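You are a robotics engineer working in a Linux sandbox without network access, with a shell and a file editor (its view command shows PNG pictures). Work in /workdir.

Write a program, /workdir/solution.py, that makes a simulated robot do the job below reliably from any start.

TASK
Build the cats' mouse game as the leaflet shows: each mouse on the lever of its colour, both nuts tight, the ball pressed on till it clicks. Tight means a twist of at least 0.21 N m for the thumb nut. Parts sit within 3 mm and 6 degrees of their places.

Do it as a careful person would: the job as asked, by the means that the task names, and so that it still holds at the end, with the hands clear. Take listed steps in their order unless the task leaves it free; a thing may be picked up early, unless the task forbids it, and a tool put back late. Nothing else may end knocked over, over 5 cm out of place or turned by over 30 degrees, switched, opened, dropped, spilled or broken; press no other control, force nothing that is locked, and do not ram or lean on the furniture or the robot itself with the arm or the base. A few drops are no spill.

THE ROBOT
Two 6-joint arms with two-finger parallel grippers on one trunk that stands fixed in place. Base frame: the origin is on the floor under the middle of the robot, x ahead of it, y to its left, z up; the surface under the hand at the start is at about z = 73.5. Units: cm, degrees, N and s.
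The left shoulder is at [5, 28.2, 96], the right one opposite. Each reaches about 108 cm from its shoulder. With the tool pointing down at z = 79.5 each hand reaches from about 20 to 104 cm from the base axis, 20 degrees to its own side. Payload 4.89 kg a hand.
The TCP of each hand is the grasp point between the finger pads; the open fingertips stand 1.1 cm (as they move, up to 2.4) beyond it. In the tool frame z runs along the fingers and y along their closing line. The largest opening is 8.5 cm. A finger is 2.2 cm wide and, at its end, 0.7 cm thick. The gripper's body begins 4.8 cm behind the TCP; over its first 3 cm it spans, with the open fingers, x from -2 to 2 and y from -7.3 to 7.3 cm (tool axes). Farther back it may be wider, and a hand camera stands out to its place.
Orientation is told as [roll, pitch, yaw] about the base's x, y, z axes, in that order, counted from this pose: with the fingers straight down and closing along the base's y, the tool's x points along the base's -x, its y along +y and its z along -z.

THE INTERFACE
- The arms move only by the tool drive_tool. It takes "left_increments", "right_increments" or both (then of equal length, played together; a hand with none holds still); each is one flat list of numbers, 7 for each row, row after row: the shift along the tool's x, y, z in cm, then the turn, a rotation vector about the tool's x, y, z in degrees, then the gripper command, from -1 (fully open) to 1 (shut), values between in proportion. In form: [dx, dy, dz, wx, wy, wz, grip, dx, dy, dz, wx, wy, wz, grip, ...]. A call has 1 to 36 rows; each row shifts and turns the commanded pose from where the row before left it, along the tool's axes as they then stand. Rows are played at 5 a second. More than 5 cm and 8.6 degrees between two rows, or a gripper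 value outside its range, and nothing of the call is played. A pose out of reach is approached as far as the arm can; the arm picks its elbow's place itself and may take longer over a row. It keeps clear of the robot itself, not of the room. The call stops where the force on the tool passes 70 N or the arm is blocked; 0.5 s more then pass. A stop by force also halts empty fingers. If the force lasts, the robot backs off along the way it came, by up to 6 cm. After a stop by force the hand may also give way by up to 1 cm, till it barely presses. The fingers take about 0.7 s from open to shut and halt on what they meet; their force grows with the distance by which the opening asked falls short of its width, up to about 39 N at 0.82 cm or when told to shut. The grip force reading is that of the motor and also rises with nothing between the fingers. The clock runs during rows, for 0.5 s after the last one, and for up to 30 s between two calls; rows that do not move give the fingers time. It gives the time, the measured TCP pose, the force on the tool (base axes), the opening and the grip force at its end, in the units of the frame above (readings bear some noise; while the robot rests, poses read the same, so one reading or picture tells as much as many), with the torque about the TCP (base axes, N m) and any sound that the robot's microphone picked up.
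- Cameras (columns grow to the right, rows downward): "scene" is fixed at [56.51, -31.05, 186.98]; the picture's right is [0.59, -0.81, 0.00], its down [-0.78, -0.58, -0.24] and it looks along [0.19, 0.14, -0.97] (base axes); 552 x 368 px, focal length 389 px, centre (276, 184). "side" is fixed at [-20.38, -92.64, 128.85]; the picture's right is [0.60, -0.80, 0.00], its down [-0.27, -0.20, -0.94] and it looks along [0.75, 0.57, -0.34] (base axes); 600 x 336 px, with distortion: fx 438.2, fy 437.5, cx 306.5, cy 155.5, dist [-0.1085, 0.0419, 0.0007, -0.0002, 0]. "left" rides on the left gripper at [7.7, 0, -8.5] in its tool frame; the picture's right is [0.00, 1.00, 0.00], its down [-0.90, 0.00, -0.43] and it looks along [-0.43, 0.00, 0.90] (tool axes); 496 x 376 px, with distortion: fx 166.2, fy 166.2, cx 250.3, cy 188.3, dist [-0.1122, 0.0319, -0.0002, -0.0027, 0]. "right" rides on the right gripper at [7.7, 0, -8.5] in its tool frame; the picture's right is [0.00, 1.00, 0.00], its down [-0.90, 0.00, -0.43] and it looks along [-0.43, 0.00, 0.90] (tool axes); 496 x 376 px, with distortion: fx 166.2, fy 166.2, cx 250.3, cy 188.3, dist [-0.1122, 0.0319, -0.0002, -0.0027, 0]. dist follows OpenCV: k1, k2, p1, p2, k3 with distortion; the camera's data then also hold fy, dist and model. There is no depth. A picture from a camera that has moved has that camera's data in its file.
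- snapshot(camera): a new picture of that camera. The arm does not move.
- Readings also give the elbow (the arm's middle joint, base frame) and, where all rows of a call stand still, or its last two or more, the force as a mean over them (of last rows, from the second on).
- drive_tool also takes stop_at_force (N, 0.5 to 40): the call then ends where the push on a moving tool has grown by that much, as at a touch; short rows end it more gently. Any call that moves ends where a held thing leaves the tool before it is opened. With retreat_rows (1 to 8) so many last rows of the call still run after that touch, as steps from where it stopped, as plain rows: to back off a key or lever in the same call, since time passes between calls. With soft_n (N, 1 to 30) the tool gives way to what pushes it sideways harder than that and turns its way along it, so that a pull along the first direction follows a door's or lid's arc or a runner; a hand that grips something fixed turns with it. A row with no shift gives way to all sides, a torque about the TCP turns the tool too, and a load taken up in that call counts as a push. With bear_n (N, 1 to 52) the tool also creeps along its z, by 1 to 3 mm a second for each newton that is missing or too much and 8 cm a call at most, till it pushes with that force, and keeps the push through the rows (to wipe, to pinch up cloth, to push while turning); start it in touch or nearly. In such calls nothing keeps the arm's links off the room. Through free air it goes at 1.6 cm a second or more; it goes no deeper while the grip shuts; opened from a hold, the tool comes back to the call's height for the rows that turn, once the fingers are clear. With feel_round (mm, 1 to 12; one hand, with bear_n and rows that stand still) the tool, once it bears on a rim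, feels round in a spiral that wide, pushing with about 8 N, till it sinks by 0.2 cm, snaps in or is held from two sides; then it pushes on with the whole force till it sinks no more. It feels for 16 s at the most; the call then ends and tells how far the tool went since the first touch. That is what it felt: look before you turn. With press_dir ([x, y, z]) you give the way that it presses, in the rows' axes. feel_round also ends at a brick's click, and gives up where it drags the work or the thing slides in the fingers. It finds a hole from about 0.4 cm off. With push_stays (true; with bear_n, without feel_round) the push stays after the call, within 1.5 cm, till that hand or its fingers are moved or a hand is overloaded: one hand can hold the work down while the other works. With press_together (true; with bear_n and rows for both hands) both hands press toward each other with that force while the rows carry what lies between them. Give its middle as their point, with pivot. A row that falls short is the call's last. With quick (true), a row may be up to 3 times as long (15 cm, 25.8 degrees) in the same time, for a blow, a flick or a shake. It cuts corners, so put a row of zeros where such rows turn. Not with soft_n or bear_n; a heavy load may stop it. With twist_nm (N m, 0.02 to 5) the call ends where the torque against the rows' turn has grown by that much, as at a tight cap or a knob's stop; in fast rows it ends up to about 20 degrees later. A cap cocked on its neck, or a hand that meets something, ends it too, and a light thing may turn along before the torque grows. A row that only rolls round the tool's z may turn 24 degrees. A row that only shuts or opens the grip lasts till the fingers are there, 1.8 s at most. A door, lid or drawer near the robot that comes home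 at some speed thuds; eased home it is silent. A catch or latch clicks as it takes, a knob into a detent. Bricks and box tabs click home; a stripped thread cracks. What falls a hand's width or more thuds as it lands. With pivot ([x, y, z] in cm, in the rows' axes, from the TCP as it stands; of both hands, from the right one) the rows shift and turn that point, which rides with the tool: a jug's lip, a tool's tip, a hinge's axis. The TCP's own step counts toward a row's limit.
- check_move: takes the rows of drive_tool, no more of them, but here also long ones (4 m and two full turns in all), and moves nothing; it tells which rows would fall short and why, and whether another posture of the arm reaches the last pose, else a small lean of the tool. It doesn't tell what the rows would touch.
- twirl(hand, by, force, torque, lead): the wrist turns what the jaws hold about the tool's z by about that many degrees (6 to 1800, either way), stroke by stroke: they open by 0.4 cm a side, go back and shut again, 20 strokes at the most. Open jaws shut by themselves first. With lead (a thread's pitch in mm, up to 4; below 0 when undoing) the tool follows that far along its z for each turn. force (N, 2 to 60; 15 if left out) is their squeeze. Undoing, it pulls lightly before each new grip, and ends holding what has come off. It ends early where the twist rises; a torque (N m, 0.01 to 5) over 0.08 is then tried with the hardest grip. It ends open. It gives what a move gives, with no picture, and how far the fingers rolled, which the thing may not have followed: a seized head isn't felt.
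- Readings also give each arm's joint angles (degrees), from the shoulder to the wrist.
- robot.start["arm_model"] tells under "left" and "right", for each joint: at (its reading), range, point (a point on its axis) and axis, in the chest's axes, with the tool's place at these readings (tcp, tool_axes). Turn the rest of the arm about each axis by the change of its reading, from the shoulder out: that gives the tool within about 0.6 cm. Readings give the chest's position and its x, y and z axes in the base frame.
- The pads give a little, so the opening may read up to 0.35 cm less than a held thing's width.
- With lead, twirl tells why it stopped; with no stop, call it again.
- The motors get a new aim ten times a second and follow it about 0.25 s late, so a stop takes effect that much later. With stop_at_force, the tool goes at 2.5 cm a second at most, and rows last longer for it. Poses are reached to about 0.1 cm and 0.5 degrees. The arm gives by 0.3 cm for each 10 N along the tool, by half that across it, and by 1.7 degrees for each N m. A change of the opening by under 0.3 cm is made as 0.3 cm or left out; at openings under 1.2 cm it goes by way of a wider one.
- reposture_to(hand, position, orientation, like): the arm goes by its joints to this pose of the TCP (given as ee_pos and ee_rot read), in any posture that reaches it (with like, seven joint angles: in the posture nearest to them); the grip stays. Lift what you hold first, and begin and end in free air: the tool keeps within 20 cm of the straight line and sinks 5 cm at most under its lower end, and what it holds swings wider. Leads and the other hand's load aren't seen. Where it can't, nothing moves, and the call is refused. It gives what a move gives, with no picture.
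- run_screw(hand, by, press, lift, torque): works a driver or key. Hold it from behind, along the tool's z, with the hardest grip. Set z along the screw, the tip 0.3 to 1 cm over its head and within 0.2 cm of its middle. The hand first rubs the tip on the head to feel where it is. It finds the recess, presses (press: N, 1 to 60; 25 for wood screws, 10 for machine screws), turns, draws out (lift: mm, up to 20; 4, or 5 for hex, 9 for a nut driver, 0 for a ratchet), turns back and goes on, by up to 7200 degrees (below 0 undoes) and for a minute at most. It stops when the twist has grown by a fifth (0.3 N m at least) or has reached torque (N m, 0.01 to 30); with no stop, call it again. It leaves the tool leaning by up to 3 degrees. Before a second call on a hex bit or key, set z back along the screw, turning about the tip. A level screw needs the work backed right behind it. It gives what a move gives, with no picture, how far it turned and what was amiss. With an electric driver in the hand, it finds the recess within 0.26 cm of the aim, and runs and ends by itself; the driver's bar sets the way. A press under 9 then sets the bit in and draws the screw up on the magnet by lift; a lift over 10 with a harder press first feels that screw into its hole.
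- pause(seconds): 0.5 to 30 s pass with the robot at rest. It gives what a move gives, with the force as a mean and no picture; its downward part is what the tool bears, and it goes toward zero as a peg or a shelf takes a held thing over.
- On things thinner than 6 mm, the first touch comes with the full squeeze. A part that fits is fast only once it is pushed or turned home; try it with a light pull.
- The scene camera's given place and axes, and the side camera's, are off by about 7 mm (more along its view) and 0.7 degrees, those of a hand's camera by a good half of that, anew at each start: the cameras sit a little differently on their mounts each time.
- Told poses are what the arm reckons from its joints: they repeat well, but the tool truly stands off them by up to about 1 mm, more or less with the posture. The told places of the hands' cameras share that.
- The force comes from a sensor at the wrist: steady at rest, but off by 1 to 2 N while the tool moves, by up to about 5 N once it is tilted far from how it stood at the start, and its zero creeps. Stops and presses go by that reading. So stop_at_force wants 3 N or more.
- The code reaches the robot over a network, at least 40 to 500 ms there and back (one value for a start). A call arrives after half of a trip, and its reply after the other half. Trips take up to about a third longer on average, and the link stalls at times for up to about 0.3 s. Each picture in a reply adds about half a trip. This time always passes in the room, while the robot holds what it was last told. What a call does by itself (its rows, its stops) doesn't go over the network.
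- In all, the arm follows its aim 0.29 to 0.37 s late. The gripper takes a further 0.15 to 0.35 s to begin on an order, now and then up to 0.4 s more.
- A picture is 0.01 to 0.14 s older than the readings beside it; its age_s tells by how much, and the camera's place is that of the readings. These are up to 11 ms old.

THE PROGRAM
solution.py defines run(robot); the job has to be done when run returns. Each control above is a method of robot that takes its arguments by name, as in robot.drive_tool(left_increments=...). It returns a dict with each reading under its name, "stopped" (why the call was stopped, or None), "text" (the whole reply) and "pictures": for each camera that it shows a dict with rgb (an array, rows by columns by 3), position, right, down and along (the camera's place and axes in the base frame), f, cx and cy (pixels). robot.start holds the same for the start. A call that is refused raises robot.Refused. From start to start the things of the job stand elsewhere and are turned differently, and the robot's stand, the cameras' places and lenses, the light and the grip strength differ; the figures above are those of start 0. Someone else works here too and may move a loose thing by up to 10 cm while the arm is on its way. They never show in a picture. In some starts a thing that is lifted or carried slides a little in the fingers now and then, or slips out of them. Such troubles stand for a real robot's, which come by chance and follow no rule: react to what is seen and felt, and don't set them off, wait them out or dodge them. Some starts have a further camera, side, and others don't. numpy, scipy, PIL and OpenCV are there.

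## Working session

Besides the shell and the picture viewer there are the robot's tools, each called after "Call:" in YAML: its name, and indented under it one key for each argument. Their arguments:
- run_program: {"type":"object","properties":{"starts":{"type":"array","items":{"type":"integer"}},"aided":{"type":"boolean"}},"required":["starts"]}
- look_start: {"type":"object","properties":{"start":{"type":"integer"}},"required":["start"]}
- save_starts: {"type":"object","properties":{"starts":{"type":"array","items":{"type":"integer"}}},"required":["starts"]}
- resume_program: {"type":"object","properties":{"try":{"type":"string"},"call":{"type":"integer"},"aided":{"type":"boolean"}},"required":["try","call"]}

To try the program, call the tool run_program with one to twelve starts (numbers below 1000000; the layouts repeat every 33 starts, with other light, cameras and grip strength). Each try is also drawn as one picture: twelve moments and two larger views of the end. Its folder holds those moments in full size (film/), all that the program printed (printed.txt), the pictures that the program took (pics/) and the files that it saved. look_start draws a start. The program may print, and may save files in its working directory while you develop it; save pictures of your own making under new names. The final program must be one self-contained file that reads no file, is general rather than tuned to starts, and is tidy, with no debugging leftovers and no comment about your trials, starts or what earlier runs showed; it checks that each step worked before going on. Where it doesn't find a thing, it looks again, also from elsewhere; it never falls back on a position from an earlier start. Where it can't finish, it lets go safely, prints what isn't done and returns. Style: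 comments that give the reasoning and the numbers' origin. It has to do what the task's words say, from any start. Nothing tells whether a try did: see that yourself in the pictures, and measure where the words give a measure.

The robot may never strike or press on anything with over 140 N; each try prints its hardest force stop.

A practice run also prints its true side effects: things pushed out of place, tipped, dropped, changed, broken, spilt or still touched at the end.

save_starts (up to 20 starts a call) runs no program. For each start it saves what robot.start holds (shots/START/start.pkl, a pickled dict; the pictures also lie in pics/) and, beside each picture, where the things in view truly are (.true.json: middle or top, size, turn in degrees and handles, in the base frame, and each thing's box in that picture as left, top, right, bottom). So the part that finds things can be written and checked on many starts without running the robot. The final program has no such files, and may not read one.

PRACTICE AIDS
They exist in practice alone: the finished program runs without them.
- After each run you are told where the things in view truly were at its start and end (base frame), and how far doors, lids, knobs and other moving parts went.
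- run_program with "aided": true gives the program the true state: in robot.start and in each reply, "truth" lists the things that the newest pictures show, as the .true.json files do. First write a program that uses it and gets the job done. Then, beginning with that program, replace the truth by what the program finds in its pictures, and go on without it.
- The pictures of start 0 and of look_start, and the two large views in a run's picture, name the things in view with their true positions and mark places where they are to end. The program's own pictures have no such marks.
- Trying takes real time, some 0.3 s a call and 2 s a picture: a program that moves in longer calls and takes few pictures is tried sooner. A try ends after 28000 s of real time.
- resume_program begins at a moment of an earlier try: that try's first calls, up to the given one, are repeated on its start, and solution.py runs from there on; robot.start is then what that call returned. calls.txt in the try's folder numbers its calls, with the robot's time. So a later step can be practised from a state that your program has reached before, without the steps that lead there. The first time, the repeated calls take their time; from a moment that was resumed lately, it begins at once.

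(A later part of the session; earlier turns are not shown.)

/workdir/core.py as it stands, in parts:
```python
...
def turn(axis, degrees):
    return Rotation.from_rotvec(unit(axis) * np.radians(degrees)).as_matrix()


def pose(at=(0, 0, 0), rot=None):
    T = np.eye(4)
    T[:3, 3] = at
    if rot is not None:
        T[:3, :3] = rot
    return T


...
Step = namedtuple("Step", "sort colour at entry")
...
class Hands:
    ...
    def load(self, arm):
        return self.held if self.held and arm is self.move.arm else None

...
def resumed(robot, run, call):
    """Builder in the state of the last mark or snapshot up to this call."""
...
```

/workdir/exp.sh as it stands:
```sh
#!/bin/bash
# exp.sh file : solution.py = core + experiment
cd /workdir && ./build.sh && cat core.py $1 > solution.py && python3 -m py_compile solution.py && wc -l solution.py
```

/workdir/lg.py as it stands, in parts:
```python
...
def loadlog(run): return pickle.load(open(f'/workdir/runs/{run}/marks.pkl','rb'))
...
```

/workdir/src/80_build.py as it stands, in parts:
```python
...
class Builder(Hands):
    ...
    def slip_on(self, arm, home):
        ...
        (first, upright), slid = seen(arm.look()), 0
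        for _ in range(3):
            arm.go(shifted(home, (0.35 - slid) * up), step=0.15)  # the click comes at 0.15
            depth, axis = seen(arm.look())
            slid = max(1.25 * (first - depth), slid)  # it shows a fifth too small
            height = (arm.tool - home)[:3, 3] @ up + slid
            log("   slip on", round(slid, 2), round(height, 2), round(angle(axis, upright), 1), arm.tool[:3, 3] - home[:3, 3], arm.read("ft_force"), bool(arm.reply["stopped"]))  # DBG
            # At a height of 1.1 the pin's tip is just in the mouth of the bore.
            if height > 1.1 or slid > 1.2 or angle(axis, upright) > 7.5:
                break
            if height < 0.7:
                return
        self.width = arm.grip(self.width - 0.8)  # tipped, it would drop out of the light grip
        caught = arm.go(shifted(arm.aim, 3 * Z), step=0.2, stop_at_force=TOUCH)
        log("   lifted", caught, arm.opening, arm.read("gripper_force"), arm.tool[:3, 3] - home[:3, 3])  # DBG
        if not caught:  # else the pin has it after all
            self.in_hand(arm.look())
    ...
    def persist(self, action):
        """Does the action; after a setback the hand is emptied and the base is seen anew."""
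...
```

View /workdir/tmp/a.png

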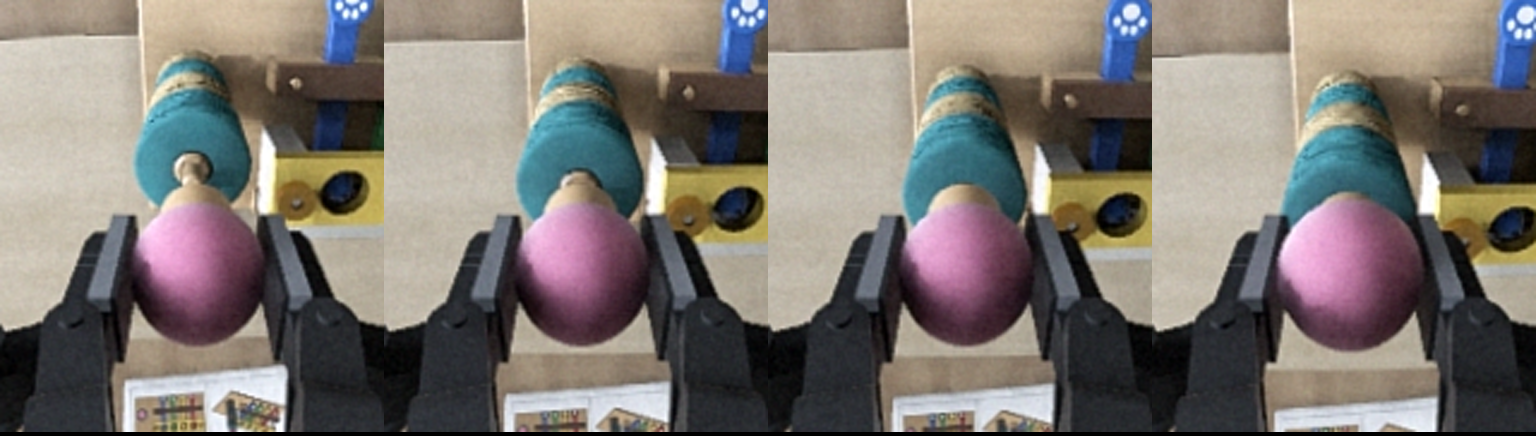

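```bash
cd /workdir; sed -i 's/angle(axis, upright) > 7.5/angle(axis, upright) > 8/' src/80_build.py; python3 - <<'E'
from lg import *
M,L=loadlog('040_start97')
print([(n,m['name'],m['step'][:2]) for n,m in M.items() if 'step' in m and m['step'][0]=='mouse'])
E
cat > exp/face.py <<'E'
@guarded
def run(robot):
    M, L = pickle.load(open("/workdir/runs/040_start97/marks.pkl", "rb"))
    n = [n for n, m in M.items() if m['name'] == 'hover' and m['step'][:2] == ('mouse', 'yellow')][-1]
    b, st = resumed(robot, '040_start97', n)
    arm = b.move.arm; b.last = b.held
    b.held.T = b.held.T @ pose(rot=turn(Z, 8))
    b.seat(arm, b.held, Step(*st['step']), st['spin'])
    take = Builder.seat
    for err in -7, 6:
        def seat(self, arm, part, step, spin):
            part.T = part.T @ pose(rot=turn(Z, err)); take(self, arm, part, step, spin)
        Builder.seat = seat
        b.persist(b.build_next)
E
./exp.sh exp/face.py
```

```text
[(236, 'step', ('mouse', 'red')), (247, 'hover', ('mouse', 'red')), (257, 'step', ('mouse', 'yellow')), (311, 'hover', ('mouse', 'yellow')), (320, 'step', ('mouse', 'green')), (332, 'hover', ('mouse', 'green')), (341, 'step', ('mouse', 'blue')), (352, 'hover', ('mouse', 'blue'))]
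2508 solution.py
```

```bash
cd /workdir && ls && cat exp/face.py && cat build.sh exp.sh && ls runs | tail -5
```

```text
__pycache__
all6.sh
b1.py
b2.py
b3.py
b4.py
b5.py
b6.py
b7.py
b8.py
ba.py
build.sh
core.py
data.py
dims.py
ed.py
exp
exp.sh
geo.py
h1.py
kin.py
leaf.py
lg.py
lu.py
m1.py
m2.py
m3.py
m4.py
mini.py
o1.py
o2.py
ortho.py
p1.py
p2.py
pics
rt.py
runs
s1.py
s10.py
s11.py
s12.py
s13.py
s2.py
s3.py
s4.py
s5.py
s6.py
s7.py
s8.py
s9.py
sheet.py
shots
solution.py
src
start0
things.py
tmp
up.py
@guarded
def run(robot):
    M, L = pickle.load(open("/workdir/runs/040_start97/marks.pkl", "rb"))
    n = [n for n, m in M.items() if m['name'] == 'hover' and m['step'][:2] == ('mouse', 'yellow')][-1]
    b, st = resumed(robot, '040_start97', n)
    arm = b.move.arm; b.last = b.held
    b.held.T = b.held.T @ pose(rot=turn(Z, 8))
    b.seat(arm, b.held, Step(*st['step']), st['spin'])
    take = Builder.seat
    for err in -7, 6:
        def seat(self, arm, part, step, spin):
            part.T = part.T @ pose(rot=turn(Z, err)); take(self, arm, part, step, spin)
        Builder.seat = seat
        b.persist(b.build_next)
#!/bin/bash
cd /workdir; cat src/*.py > core.py
#!/bin/bash
# exp.sh file : solution.py = core + experiment
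cd /workdir && ./build.sh && cat core.py $1 > solution.py && python3 -m py_compile solution.py && wc -l solution.py
045_start96
046_start96
047_start96
048_start96
049_start96
```

Call:
resume_program:
  try: "040_start97"
  call: 311
  aided: true

```text
start 97: the program ran to its end; ended at 930 s after 130 calls; force stops 0; side effects: none; picture: runs/050_start97/film.png
truly, at the start (base frame, cm): beech base middle [93.7, 2.0, 83.8], turned -90.0 degrees; red lever middle [96.0, 33.8, 75.7], turned -90.0 degrees; red mouse middle [68.3, -5.1, 75.7], turned -33.0 degrees; yellow lever middle [96.0, 26.3, 75.7], turned -90.0 degrees; yellow mouse middle [69.4, 24.9, 75.7], turned -82.0 degrees; green lever middle [96.0, -22.3, 75.7], turned -90.0 degrees; green mouse middle [81.2, -31.7, 76.6], turned 97.0 degrees; blue lever middle [96.0, -29.8, 75.7], turned -90.0 degrees; blue mouse middle [88.5, 46.5, 76.6], turned -2.0 degrees; keeper bar middle [93.0, 41.5, 75.0], turned 0.0 degrees; back wall middle [93.0, -37.5, 77.1], turned 0.0 degrees; side block middle [69.0, 11.2, 76.7], turned -106.0 degrees; side block middle [79.4, 19.8, 77.1], turned 0.0 degrees; cheese lid middle [77.1, 1.4, 75.0], turned -90.0 degrees; beige sisal drum middle [76.0, 28.0, 76.4], turned -90.0 degrees; teal sisal drum middle [73.3, -22.9, 76.4], turned -111.0 degrees
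truly, at the end (base frame, cm): beech base middle [79.7, 1.8, 83.8], turned -90.0 degrees; red lever middle [78.2, 13.8, 78.6], turned -91.0 degrees; red mouse middle [84.4, 13.6, 80.7], turned -89.0 degrees; yellow lever middle [78.1, 8.9, 78.6], turned -91.0 degrees; yellow mouse middle [84.3, 8.7, 80.7], turned -92.0 degrees; green lever middle [78.1, 3.8, 78.6], turned -89.0 degrees; green mouse middle [84.2, 4.0, 80.7], turned -94.0 degrees; blue lever middle [78.1, -1.1, 78.6], turned -91.0 degrees; blue mouse middle [84.3, -1.2, 80.7], turned -92.0 degrees; keeper bar middle [76.8, 6.3, 79.7], turned -90.0 degrees; back wall middle [93.0, -37.5, 77.1], turned 0.0 degrees; side block middle [74.7, 62.1, 76.2], turned -75.0 degrees; side block middle [96.8, 55.9, 76.2], turned 0.0 degrees; cheese lid middle [94.8, -55.9, 74.1], turned -165.0 degrees; beige sisal drum middle [76.0, 28.0, 76.4], turned -90.0 degrees; teal sisal drum middle [73.3, -22.9, 76.4], turned -111.0 degrees
```

```bash
cd /workdir && grep -n -i -E "facing|twist|seat|Setback" runs/050_start97/log.txt | cut -c1-220 | head -50; cat src/80_build.py
```

```text
4:[324]    facing yellow -7.0 0.73 [-7, -8, -6]
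7:[330]    twist -5.7
8:[338]    facing yellow -0.2 0.75 [1, -1, -2]
9:[339]    seated [-0.07 -0.1   0.02] [-0.28  0.43  0.03] off 0.13 sup 0.83 0.62 base [79.77  1.92 74.45] [ 0.   -0.37 -0.52]
19:[364]    facing green 6.8 0.8 [7, 7, 7]
22:[370]    twist 6.8
23:[378]    facing green -3.7 0.83 [-5, -3, -7]
26:[384]    twist -3.4
27:[392]    facing green -4.2 0.84 [-4, -2, -6]
30:[398]    twist -4.3
31:[402]    seated [-0.11  0.09  0.08] [-0.98  0.02 -0.07] off 0.21 sup 0.90 0.72 base [79.7   1.88 74.47] [ 0.23  0.   -0.38]
40:[426]    facing blue -5.4 0.76 [-4, -5, -8]
43:[432]    twist -5.3
44:[440]    facing blue -0.9 0.78 [-1, 0, -3]
45:[441]    seated [ 0.03 -0.07 -0.05] [-0.09  0.38 -0.11] off 0.10 sup 0.94 0.67 base [79.73  1.89 74.47] [-0.16 -0.24 -0.46]


# ----------------------------------------------------------------------------------------------
# Building.
# ----------------------------------------------------------------------------------------------

HOVER = 0.7  # how far over its peg or slot a part is lined up
FIRM = 10  # N; more than feeling round bears with, so that never starts on a part that is sinking
PITCH = 1.25  # mm, as usual on a stud of 8 mm
TIGHT = 0.3  # N m: the task's 0.21, and room for the error of the wrist's reading


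class Builder(Hands):
    def stretch_for(self, T):
        """How straight an arm has to be to come straight down on the studs and on the wall's slot,
        as far as they are still bare, with the base at pose T."""
        far = [pose((*step.at[:2], 11), DOWN) for step in STEPS[len(self.scene.built):]
               if step.sort in ("wall", "nut")]
        return max((min(arm.posture(T @ tool)[0] for arm in self.arms) for tool in far), default=0)

    def look_at_base(self):
        base, views = self.scene.base, []
        for _ in range(2):
            point = apply(base.T, (0, 2, 3))
            views.append(self.look_at(self.nearest(point), point, views, 24, base))
        if not self.scene.find_base_near(views):
            self.scene.find_again(self.survey())
            raise Setback("the base was not where it had been")
        return views

    def fetch_base(self):
        """Where the base is too far off, clears the way and draws it nearer, by a bearing or by
        what sits on its pegs. It comes a good cm nearer than needed, as it creeps under the work."""
        scene, base = self.scene, self.scene.base
        if self.stretch_for(base.T) < (0.989 if scene.built else 0.982) and abs(heading(base.T)) < 10:
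            return
        goal = pose((*base.T[:2, 3], BOARD))
        while self.stretch_for(goal) > 0.974:
            goal = shifted(goal, -0.25 * X)
        lane = Body(Shape().box((-12, 10 + base.T[0, 3] - goal[0, 3]), (-19.5, 19.5), (-1, 3)), goal)
        for part in scene.bodies(base, *scene.built)[::-1]:
            if depth_in(apply(part.T, part.shape.cloud), lane).max() > 0:
                self.put_aside(part, (lane,))
        views, start = self.look_at_base(), base.T
        handle = [base, *(part for part in scene.built if part.sort in ("keeper", "lid"))][-1]
        holds = Holds(self.arms, handle.kind, [handle.T], Ground(scene, handle))
        move = plan_move(holds, holds)
        if not move:
            raise Setback("the base is out of reach")
        self.grasp(handle, move, views)
        grip = inv(start) @ move.start @ move.grip
        move.arm.go(goal @ grip, step=0.8, stop_at_force=25)
        log("   drag", handle.name, move.arm.reply["stopped"], move.arm.read("ft_force"))  # DBG
        reached = move.arm.tool @ inv(grip)
        self.release(move.arm, move.wide)
        scene.move_base(reached)
        self.look_at_base()
        if self.stretch_for(base.T) > 0.989:
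            raise Setback("the base did not come along")

    def see_with_game(self, views, *trials):
        """Fits the game and the trials to the same pictures, so that the arm's errors drop out."""
        scene = self.scene
        game = scene.fit_game(scene.base.T, (0.3, 0.3, 0.08, 0.2, 0.2, 1), views, (4, 2, 1, 0.6), trials)
        if game.support < 0.45:
            raise Setback("the base is not where it was")
        scene.move_base(game.T)
        return game

    def line_up(self, arm, step, spin):
        """Brings the part just over its seat, first seen from a little higher. Returns the tool
        pose at which it will be home."""
        scene, part, views = self.scene, self.held, []
        seat = scene.base.T @ pose(step.at) @ spin
        first = arm.within_reach(shifted(seat @ inv(part.T), (step.entry + HOVER + 1.5) * Z))
        if step.sort in ("nut", "ball"):  # these must hit best, so the peg is seen from two sides
            aside = -70 if angles_of(first)[2] > -35 else 70
            self.travel(arm, arm.within_reach(turned(first, aside * Z, seat[:3, 3])))
            views.append(arm.look())
        self.travel(arm, first)
        # A mouse's peg is on a lever, and that has some play.
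        levers = [p for p in scene.parts if step.sort == "mouse" and p.name == f"{step.colour} lever"]
        for _ in range(5):
            view, before = arm.look(), part.T
            held = self.in_hand(view)
            views = [*views, view] if part.T is before else [view]
            pegs = [Body(p.shape, p.T, (0.2, 0.2, 0.1, 0.5, 0.5, 1.5), part=p) for p in levers]
            base = self.see_with_game(views, held, *pegs)
            seat = base.T @ pose(step.at) @ spin
            for peg in pegs:
                seat[:2, 3] = apply(peg.T, (6.2, 0, 2))[:2]
            home, up = seat @ inv(held.T), (step.entry + HOVER) * base.T[:3, 2]
            log("   line up", (home[:3, 3] + up - view.true_tool[:3, 3]), rotvec(home[:3, :3] @ view.true_tool[:3, :3].T), "held", (held.T - part.T)[:3, 3], rotvec(held.T[:3, :3] @ part.T[:3, :3].T), "base", round(base.T[2, 3] - BOARD, 2), rotvec(base.T[:3, :3]), "sup", np.array([b.support for b in (base, held, *pegs)]))  # DBG
            if apart(held.T, inv(self.move.grip))[0] > 0.3 or apart(held.T, inv(self.move.grip))[1] > 3:
                off_axis = angle(home[:3, 2], -Z) > 3 or abs(held.T[0, 3]) > 0.3
                if (Ground(scene).room(arm, home, self.move.release) < -0.1
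                        or arm.posture(home)[0] > STRETCH or step.sort == "nut" and off_axis):
                    raise Setback(f"the {part.name} has slid too far in the fingers")
            ends = apply(held.T, part.shape.cloud)
            miss = np.abs(apply(shifted(home, up), ends) - apply(view.true_tool, ends)).max((0)) / (1, 1, 3)
            arm.go(shifted(home, up) @ inv(view.true_tool) @ arm.aim, step=1)
            self.check_hold(arm)
            if miss.max() < 0.25:
                break
        part.T = held.T
        return shifted(arm.aim, -up)

    def lower(self, arm, home):
        """Lowers the part till it touches. Where that is too soon, a firmer push gets it over a
        chamfer or past a rub; if it stays, it bears on a rim, and the hand feels round."""
        down = unit(home[:3, 3] - arm.aim[:3, 3])

        def left():
            return (home[:3, 3] - arm.tool[:3, 3]) @ down

        # The pictures tell the height of home to 0.1 mostly and 0.4 at worst; no rim is under 0.7.
        for _ in range(3):
            for force, pace, near in (TOUCH, 0.4, 0.35), (FIRM, 0.2, 0.55):
                arm.go(shifted(arm.aim, (left() + 0.4) * down), step=pace, stop_at_force=force)
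                self.check_hold(arm)
                log("   lower", force, arm.tool[:3, 3] - home[:3, 3], "F", arm.read("ft_force"), "M", arm.read("moment"), bool(arm.reply["stopped"]), *extra(arm.reply)[1:])  # DBG
                if left() < near:
                    return
            arm.play([arm.aim] * 2, bear_n=8, feel_round=3, press_dir=list(down @ arm.aim[:3, :3]))
            self.check_hold(arm)
            log("   feel", arm.tool[:3, 3] - home[:3, 3], "F", arm.read("ft_force"), [x[:90] for x in extra(arm.reply)])  # DBG
            if left() < near:
                return
        raise Setback(f"the {self.held.name} does not go in")

    def start_thread(self, arm, home):
        """Sets the nut on its stud and turns it with a light push. The thread takes it from up to
        0.15 off; then it sinks from about 1.25 over its seat to 0.75. Else a spot beside is tried."""
        for offset in (0 * X, *0.17 * ring(6)):
            arm.go(shifted(home, offset + 1.6 * Z), shifted(home, offset + 1.5 * Z))
            arm.go(shifted(home, offset + 0.3 * Z), step=0.2, stop_at_force=TOUCH)
            touch = arm.tool[2, 3] - home[2, 3]
            arm.go(turned(arm.aim, -150 * Z, arm.aim[:3, 3]), bear_n=5)
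            self.check_hold(arm)
            log("   thread", offset, round(touch, 2), arm.tool[:3, 3] - home[:3, 3])  # DBG
            height = arm.tool[2, 3] - home[2, 3]
            if height < 0.2:  # no thread would let it sink so far
                break
            if height < max(0.98, touch - 0.3):
                return
            arm.go(shifted(arm.aim, 0.6 * Z))
        raise Setback("a nut does not take its thread")

    def tighten(self, arm, home):
        """Twirls the nut down, some six turns, till the twist is reached with it on the lid."""
        nut, grip = self.held, self.held.T
        self.release(arm, self.width + 0.8, 0)
        for _ in range(5):
            arm.go(pose(arm.aim[:3, 3], home[:3, :3]))
            seen = Body(nut.shape, pose(nut.T[:3, 3]), (0.2, 0.2, 0.3, 2, 2, 2), part=nut)
            base = self.see_with_game([arm.look()], seen)
            log("   nut", (inv(base.T) @ seen.T)[:3, 3], round(seen.support, 2), (seen.T - arm.tool @ grip)[:3, 3])  # DBG
            if seen.support < 0.55:
                break
            arm.go(shifted(arm.aim, (seen.T - arm.tool)[:3, 3] * (1, 1, 0)))
            arm.note(self.robot.twirl(hand=arm.name, by=1800, lead=PITCH, torque=TIGHT), arm.aim)
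            log("   twirl", arm.tool[:3, 3] - home[:3, 3], angles_of(arm.tool), extra(arm.reply))  # DBG
            nut.T, stopped = arm.tool @ grip, arm.reply["stopped"] or ""
            arm.grip(self.width + 0.8)
            if "torque" in stopped:
                if arm.tool[2, 3] - home[2, 3] < 0.35:
                    arm.go(pose(arm.aim[:3, 3], home[:3, :3]))
                    arm.go(arm.within_reach(shifted(arm.aim, RISE * Z)), step=1.5)
                    return
                # Tight too soon, so it sits askew: back off and let the thread take anew.
                arm.go(pose(arm.aim[:3, 3], turn(Z, -150) @ home[:3, :3]))
                arm.note(self.robot.twirl(hand=arm.name, by=-300, lead=-PITCH), arm.aim)
                arm.grip(self.width + 0.8)
        arm.go(shifted(arm.aim, RISE * Z), step=1.5)
        raise Setback("a nut did not get tight")

    def slip_on(self, arm, home):
        """Lowers the ball over its pin. The grip is too light to feel by, but where the pin rubs
        or misses, the ball slides up or tips in the fingers, and the camera sees that."""
        ball, up = self.held, unit((arm.aim - home)[:3, 3])

        def seen(view):
            """How far along the fingers it is, and its axis. Squeezed, it looks farther off than
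            it is, so only the direction in which it is seen counts."""
            body = Body(ball.shape, ball.T, (0.5, 0.1, 0.5, 0.5, 8, 0.5), held=True)
            fit([body], [view], (), (8, 5, 3, 2, 1))
            eye = (inv(view.true_tool) @ view.eye)[:3, 3]
            ray = body.T[:3, 3] - eye
            return eye[2] + ray[2] * (ball.T[0, 3] - eye[0]) / ray[0], body.T[:3, 2]

        (first, upright), slid = seen(arm.look()), 0
        for _ in range(3):
            arm.go(shifted(home, (0.35 - slid) * up), step=0.15)  # the click comes at 0.15
            depth, axis = seen(arm.look())
            slid = max(1.25 * (first - depth), slid)  # it shows a fifth too small
            height = (arm.tool - home)[:3, 3] @ up + slid
            log("   slip on", round(slid, 2), round(height, 2), round(angle(axis, upright), 1), arm.tool[:3, 3] - home[:3, 3], arm.read("ft_force"), bool(arm.reply["stopped"]))  # DBG
            # At a height of 1.1 the pin's tip is just in the mouth of the bore.
            if height > 1.1 or slid > 1.2 or angle(axis, upright) > 8:
                break
            if height < 0.7:
                return
        self.width = arm.grip(self.width - 0.8)  # tipped, it would drop out of the light grip
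        caught = arm.go(shifted(arm.aim, 3 * Z), step=0.2, stop_at_force=TOUCH)
        log("   lifted", caught, arm.opening, arm.read("gripper_force"), arm.tool[:3, 3] - home[:3, 3])  # DBG
        if not caught:  # else the pin has it after all
            self.in_hand(arm.look())
            raise Setback("the ball missed its pin")

    def press_on(self, arm, seat):
        """Presses on the ball's top with the shut fingertips, ever harder till it clicks."""
        top = pose(seat[:3, 3] + (2 + finger_reach(0)) * Z, turn(Z, angles_of(arm.aim)[2]) @ DOWN)
        arm.grip(0)
        self.fly(arm, shifted(top, 2.2 * Z))
        touched = arm.go(shifted(top, -0.7 * Z), step=0.25, stop_at_force=TOUCH)
        for force in (10, 18, 26, 34, 42, 50, 52) if touched else ():  # push fits take 5 to 45 N
            arm.play([arm.aim] * 5, bear_n=force)
            log("   press", force, arm.tool[:3, 3] - top[:3, 3], arm.read("ft_force"), arm.reply.get("heard"))  # DBG
            if arm.clicked or arm.tool[2, 3] < top[2, 3] - 0.8:
                break
        arm.go(shifted(top, 3 * Z), step=1)
        arm.grip(OPEN)
        if not any(either.clicked for either in self.arms):  # no other part makes that sound
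            raise Setback("the ball did not click")

    def prepare(self, part, step):
        """Returns the move that takes the part to its seat. Where none does so from where it is,
        as it leans, lies or is too far off, it is first stood on a better spot."""
        scene = self.scene
        for _ in range(5):
            views, take = self.holds_on(part)
            ground = Ground(scene, part)
            put = Holds(self.arms, part.kind, [scene.base.T @ pose(step.at)], ground,
                        step.entry + HOVER, coaxial=step.sort == "nut")
            move = plan_move(take, put) if part.flat and part.lean < 5 else None
            log("plan", part.name, part.centre, f"merit {part.merit:.2f} lean {part.lean:.0f} flat {part.flat}", move and round(move.cost, 1))  # DBG
            if move:
                return move, views
            move = plan_rest(scene, ground, part, take, put)
            if not move:
                raise Setback(f"there is no way to bring the {part.name} to its place")
            self.shift(part, move, views)
        raise Setback(f"the {part.name} does not come to stand upright")

    def fell_in(self, part, step):
        """Whether a part that got away right over its seat, or is missing, is in that seat."""
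        scene, seat = self.scene, self.scene.base.T @ pose(step.at)
        point, before = apply(seat, part.kind.middle), part.T
        if (part.name != f"{step.colour} {step.sort}" or part.sort in ("mouse", "nut")
                or before is not None and np.linalg.norm((part.centre - point)[:2]) > 2):
            return False
        arm, part.T = self.nearest(point), seat
        views = [self.look_at(arm, point, but=part)]
        if part.sort == "ball":  # it may sit anywhere on its pin, and has yet to be pressed
            views.append(self.look_at(arm, point, views, but=part))
            body, merit = scene.judge(part, shifted(seat, 0.5 * Z), views)
        else:
            body, merit = scene.judge(part, seat, views, (0.2, 0.2, 0.1, 1, 1, 1))
        log("fell in?", part.name, merit, (body.T - seat)[:3, 3])  # DBG
        if merit > 0.5:
            with suppress(Setback):
                if part.sort == "ball":
                    self.press_on(arm, seat)
                self.check_seat(arm, part, pose(step.at))
        elif before is None:
            part.T = None
        return part in scene.built

    def screwed_on(self, part, step, views):
        """Tightens a nut that a setback has left on its stud; returns whether it was one."""
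        scene, seat = self.scene, self.scene.base.T @ pose(step.at)
        *beside, height = apply(inv(seat), part.T[:3, 3])
        # Up to 1 over its seat it has taken the thread, higher it lies loose; as that is seen only
        # to a mm or two, every third attempt goes by the opposite.
        if (not part.sort == step.sort == "nut" or np.hypot(*beside) > 0.5 or part.lean > 10
                or (height < 1) != (self.attempt % 3 > 0)):
            return False
        part.T, part.flat = pose(part.T[:3, 3]), True
        holds = Holds(self.arms, part.kind, [part.T], Ground(scene, part), coaxial=True)
        move = plan_move(holds, holds)
        if not move:
            return False
        self.grasp(part, move, views)
        part.missed, spin = 0, pose(rot=turn(Z, -angles_of(seat @ move.grip)[2]))
        self.tighten(move.arm, seat @ spin @ move.grip)
        self.check_seat(move.arm, part, pose(step.at) @ spin)
        return True

    def build_next(self):
        scene = self.scene
        mark("step", self, step=STEPS[len(scene.built)])  # DBG
        for part in scene.parts:
            if part.astray:
                step = STEPS[len(scene.built)]
                done = self.fell_in(part, step) or self.screwed_on(part, step, self.inspect(part))
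                if not done and scene.over_base(part.centre, 1):
                    self.put_aside(part)
                part.astray = False
                if done:
                    return
        self.fetch_base()
        step = STEPS[len(scene.built)]
        loose = [p for p in scene.parts
                 if p.name == f"{step.colour} {step.sort}" and p not in scene.built]
        part = min(loose, key=lambda p: 999 if p.T is None else
                   np.linalg.norm(p.centre - apply(scene.base.T, step.at)) + 2 * p.lean)
        move, views = self.prepare(part, step)
        self.take(part, move, views)
        arm, spin = move.arm, inv(scene.base.T @ pose(step.at)) @ move.goal
        if step.sort == "nut":  # from this turn of the hand, the strokes keep its camera off the post
            spin = pose(rot=turn(Z, -angles_of(move.goal @ move.grip)[2])) @ spin
        mark("hover", self, step=step, arm=arm.name, spin=spin)  # DBG
        self.seat(arm, part, step, spin)

    def seat(self, arm, part, step, spin):
        home, place = self.line_up(arm, step, spin), pose(step.at) @ spin
        if step.sort == "nut":
            self.start_thread(arm, home)
            self.tighten(arm, home)
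        elif step.sort == "ball":
            self.slip_on(arm, home)
            self.release(arm, self.move.release)
            self.press_on(arm, self.scene.base.T @ place)
        else:
            self.lower(arm, home)
            # The light base goes along with the part where the hand has pushed it aside.
            aside = (arm.tool - home)[:3, 3] * (1, 1, 0)
            self.scene.move_base(shifted(self.scene.base.T, 0.7 * aside))
            self.release(arm, self.move.release, max(RISE, step.entry + HOVER))
        if step.sort == "mouse":
            self.face_front(arm, part)
        self.check_seat(arm, part, place)

    def face_front(self, arm, mouse):
        """A mouse may turn as it is carried. Seen from three sides, its turn shows to about 1.5
        degrees; where that may be near the 6 allowed, it is turned back on its peg."""
        scene = self.scene

        def off(T):
            return heading(inv(scene.base.T) @ T)

        for _ in range(3):
            views = [arm.look()]
            while len(views) < 3:
                views.append(self.look_at(arm, mouse.centre, views, but=mouse))
            body = Body(mouse.shape, mouse.T, (0.2, 0.2, 0.1, 1, 1, 1), part=mouse)
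            self.see_with_game(views, body)
            mouse.T = facing(body, views, 25)
            log("   facing", mouse.colour, round(off(mouse.T), 1), round(body.support, 2), [round(off(facing(body, [v], 25))) for v in views])  # DBG
            if abs(off(mouse.T)) < 3.5 or body.support < 0.5:
                break
            holds = Holds([arm], mouse.kind, [mouse.T], Ground(scene, mouse))
            move = plan_move(holds, holds)
            if not move:
                raise Setback(f"the {mouse.name} cannot be turned on its peg")
            self.grasp(mouse, move, views)
            log("   twist", round(off(arm.tool @ mouse.T), 1))  # DBG
            arm.go(turned(arm.aim, -off(arm.tool @ mouse.T) * Z, (arm.aim @ mouse.T)[:3, 3]))
            self.release(arm, move.wide)
            mouse.missed = 0

    def check_seat(self, arm, part, place):
        """Sees whether the part has stayed in its place; in doubt, also from two other sides."""
        scene, views = self.scene, [arm.look()]
        for allowed in 0.3, 0.42:
            body = Body(part.shape, scene.base.T @ place, (0.2, 0.2, 0.1, 1, 1, 1), part=part)
            base = self.see_with_game(views, body)
            seen, cloud = inv(base.T) @ body.T, part.shape.cloud
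            off = np.linalg.norm(apply(seen, cloud) - apply(place, cloud), axis=1).max()
            log("   seated", (seen - place)[:3, 3], rotvec(seen[:3, :3] @ place[:3, :3].T), f"off {off:.2f} sup {body.support:.2f} {base.support:.2f} base", base.T[:3, 3], rotvec(base.T[:3, :3]))  # DBG
            if body.support > 0.5 and off < allowed:
                part.on_base = place if part.sort in SNUG else seen
                scene.built.append(part)
                scene.move_base(base.T)
                return
            while len(views) < 3:
                views.append(self.look_at(arm, part.centre, views, but=part))
        raise Setback(f"the {part.name} does not sit in its place")

    def persist(self, action):
        """Does the action; after a setback the hand is emptied and the base is seen anew."""
        for arm in self.arms:
            arm.shunned = []
        for self.attempt in range(12):
            try:
                if self.held:
                    self.put_back()
                self.move = None
                if self.attempt and self.scene.base.T is not None:
                    self.look_at_base()
                return action()
            except (Setback, self.robot.Refused) as setback:
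                print(f"Setback: {setback}.")
                log("SETBACK", setback)  # DBG
                if self.last and self.last not in (self.scene.base, *self.scene.built):
                    self.last.upset()
                self.last = None
                if self.move:
                    self.move.arm.shunned += [T @ self.move.grip for T in (self.move.start, self.move.goal)]
        raise Setback("there were too many setbacks")

    def finish(self):
        """Puts down what is still held, and takes both hands away from the game."""
        for action in (self.put_back,) * bool(self.held) + tuple(
                partial(self.park, arm) for arm in self.arms):
            with suppress(Setback, self.robot.Refused):
                action()


def run(robot):
    builder = Builder(robot)
    built = builder.scene.built
    try:
        builder.persist(builder.first_look)
        mark("surveyed", builder)  # DBG
        while len(built) < len(STEPS):
            builder.persist(builder.build_next)
        print("The game is built.")
    except Setback as setback:
        print(f"Stopped, as {setback}. Not built in:",
              ", ".join(f"{step.colour} {step.sort}" for step in STEPS[len(built):]))
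    builder.finish()
```

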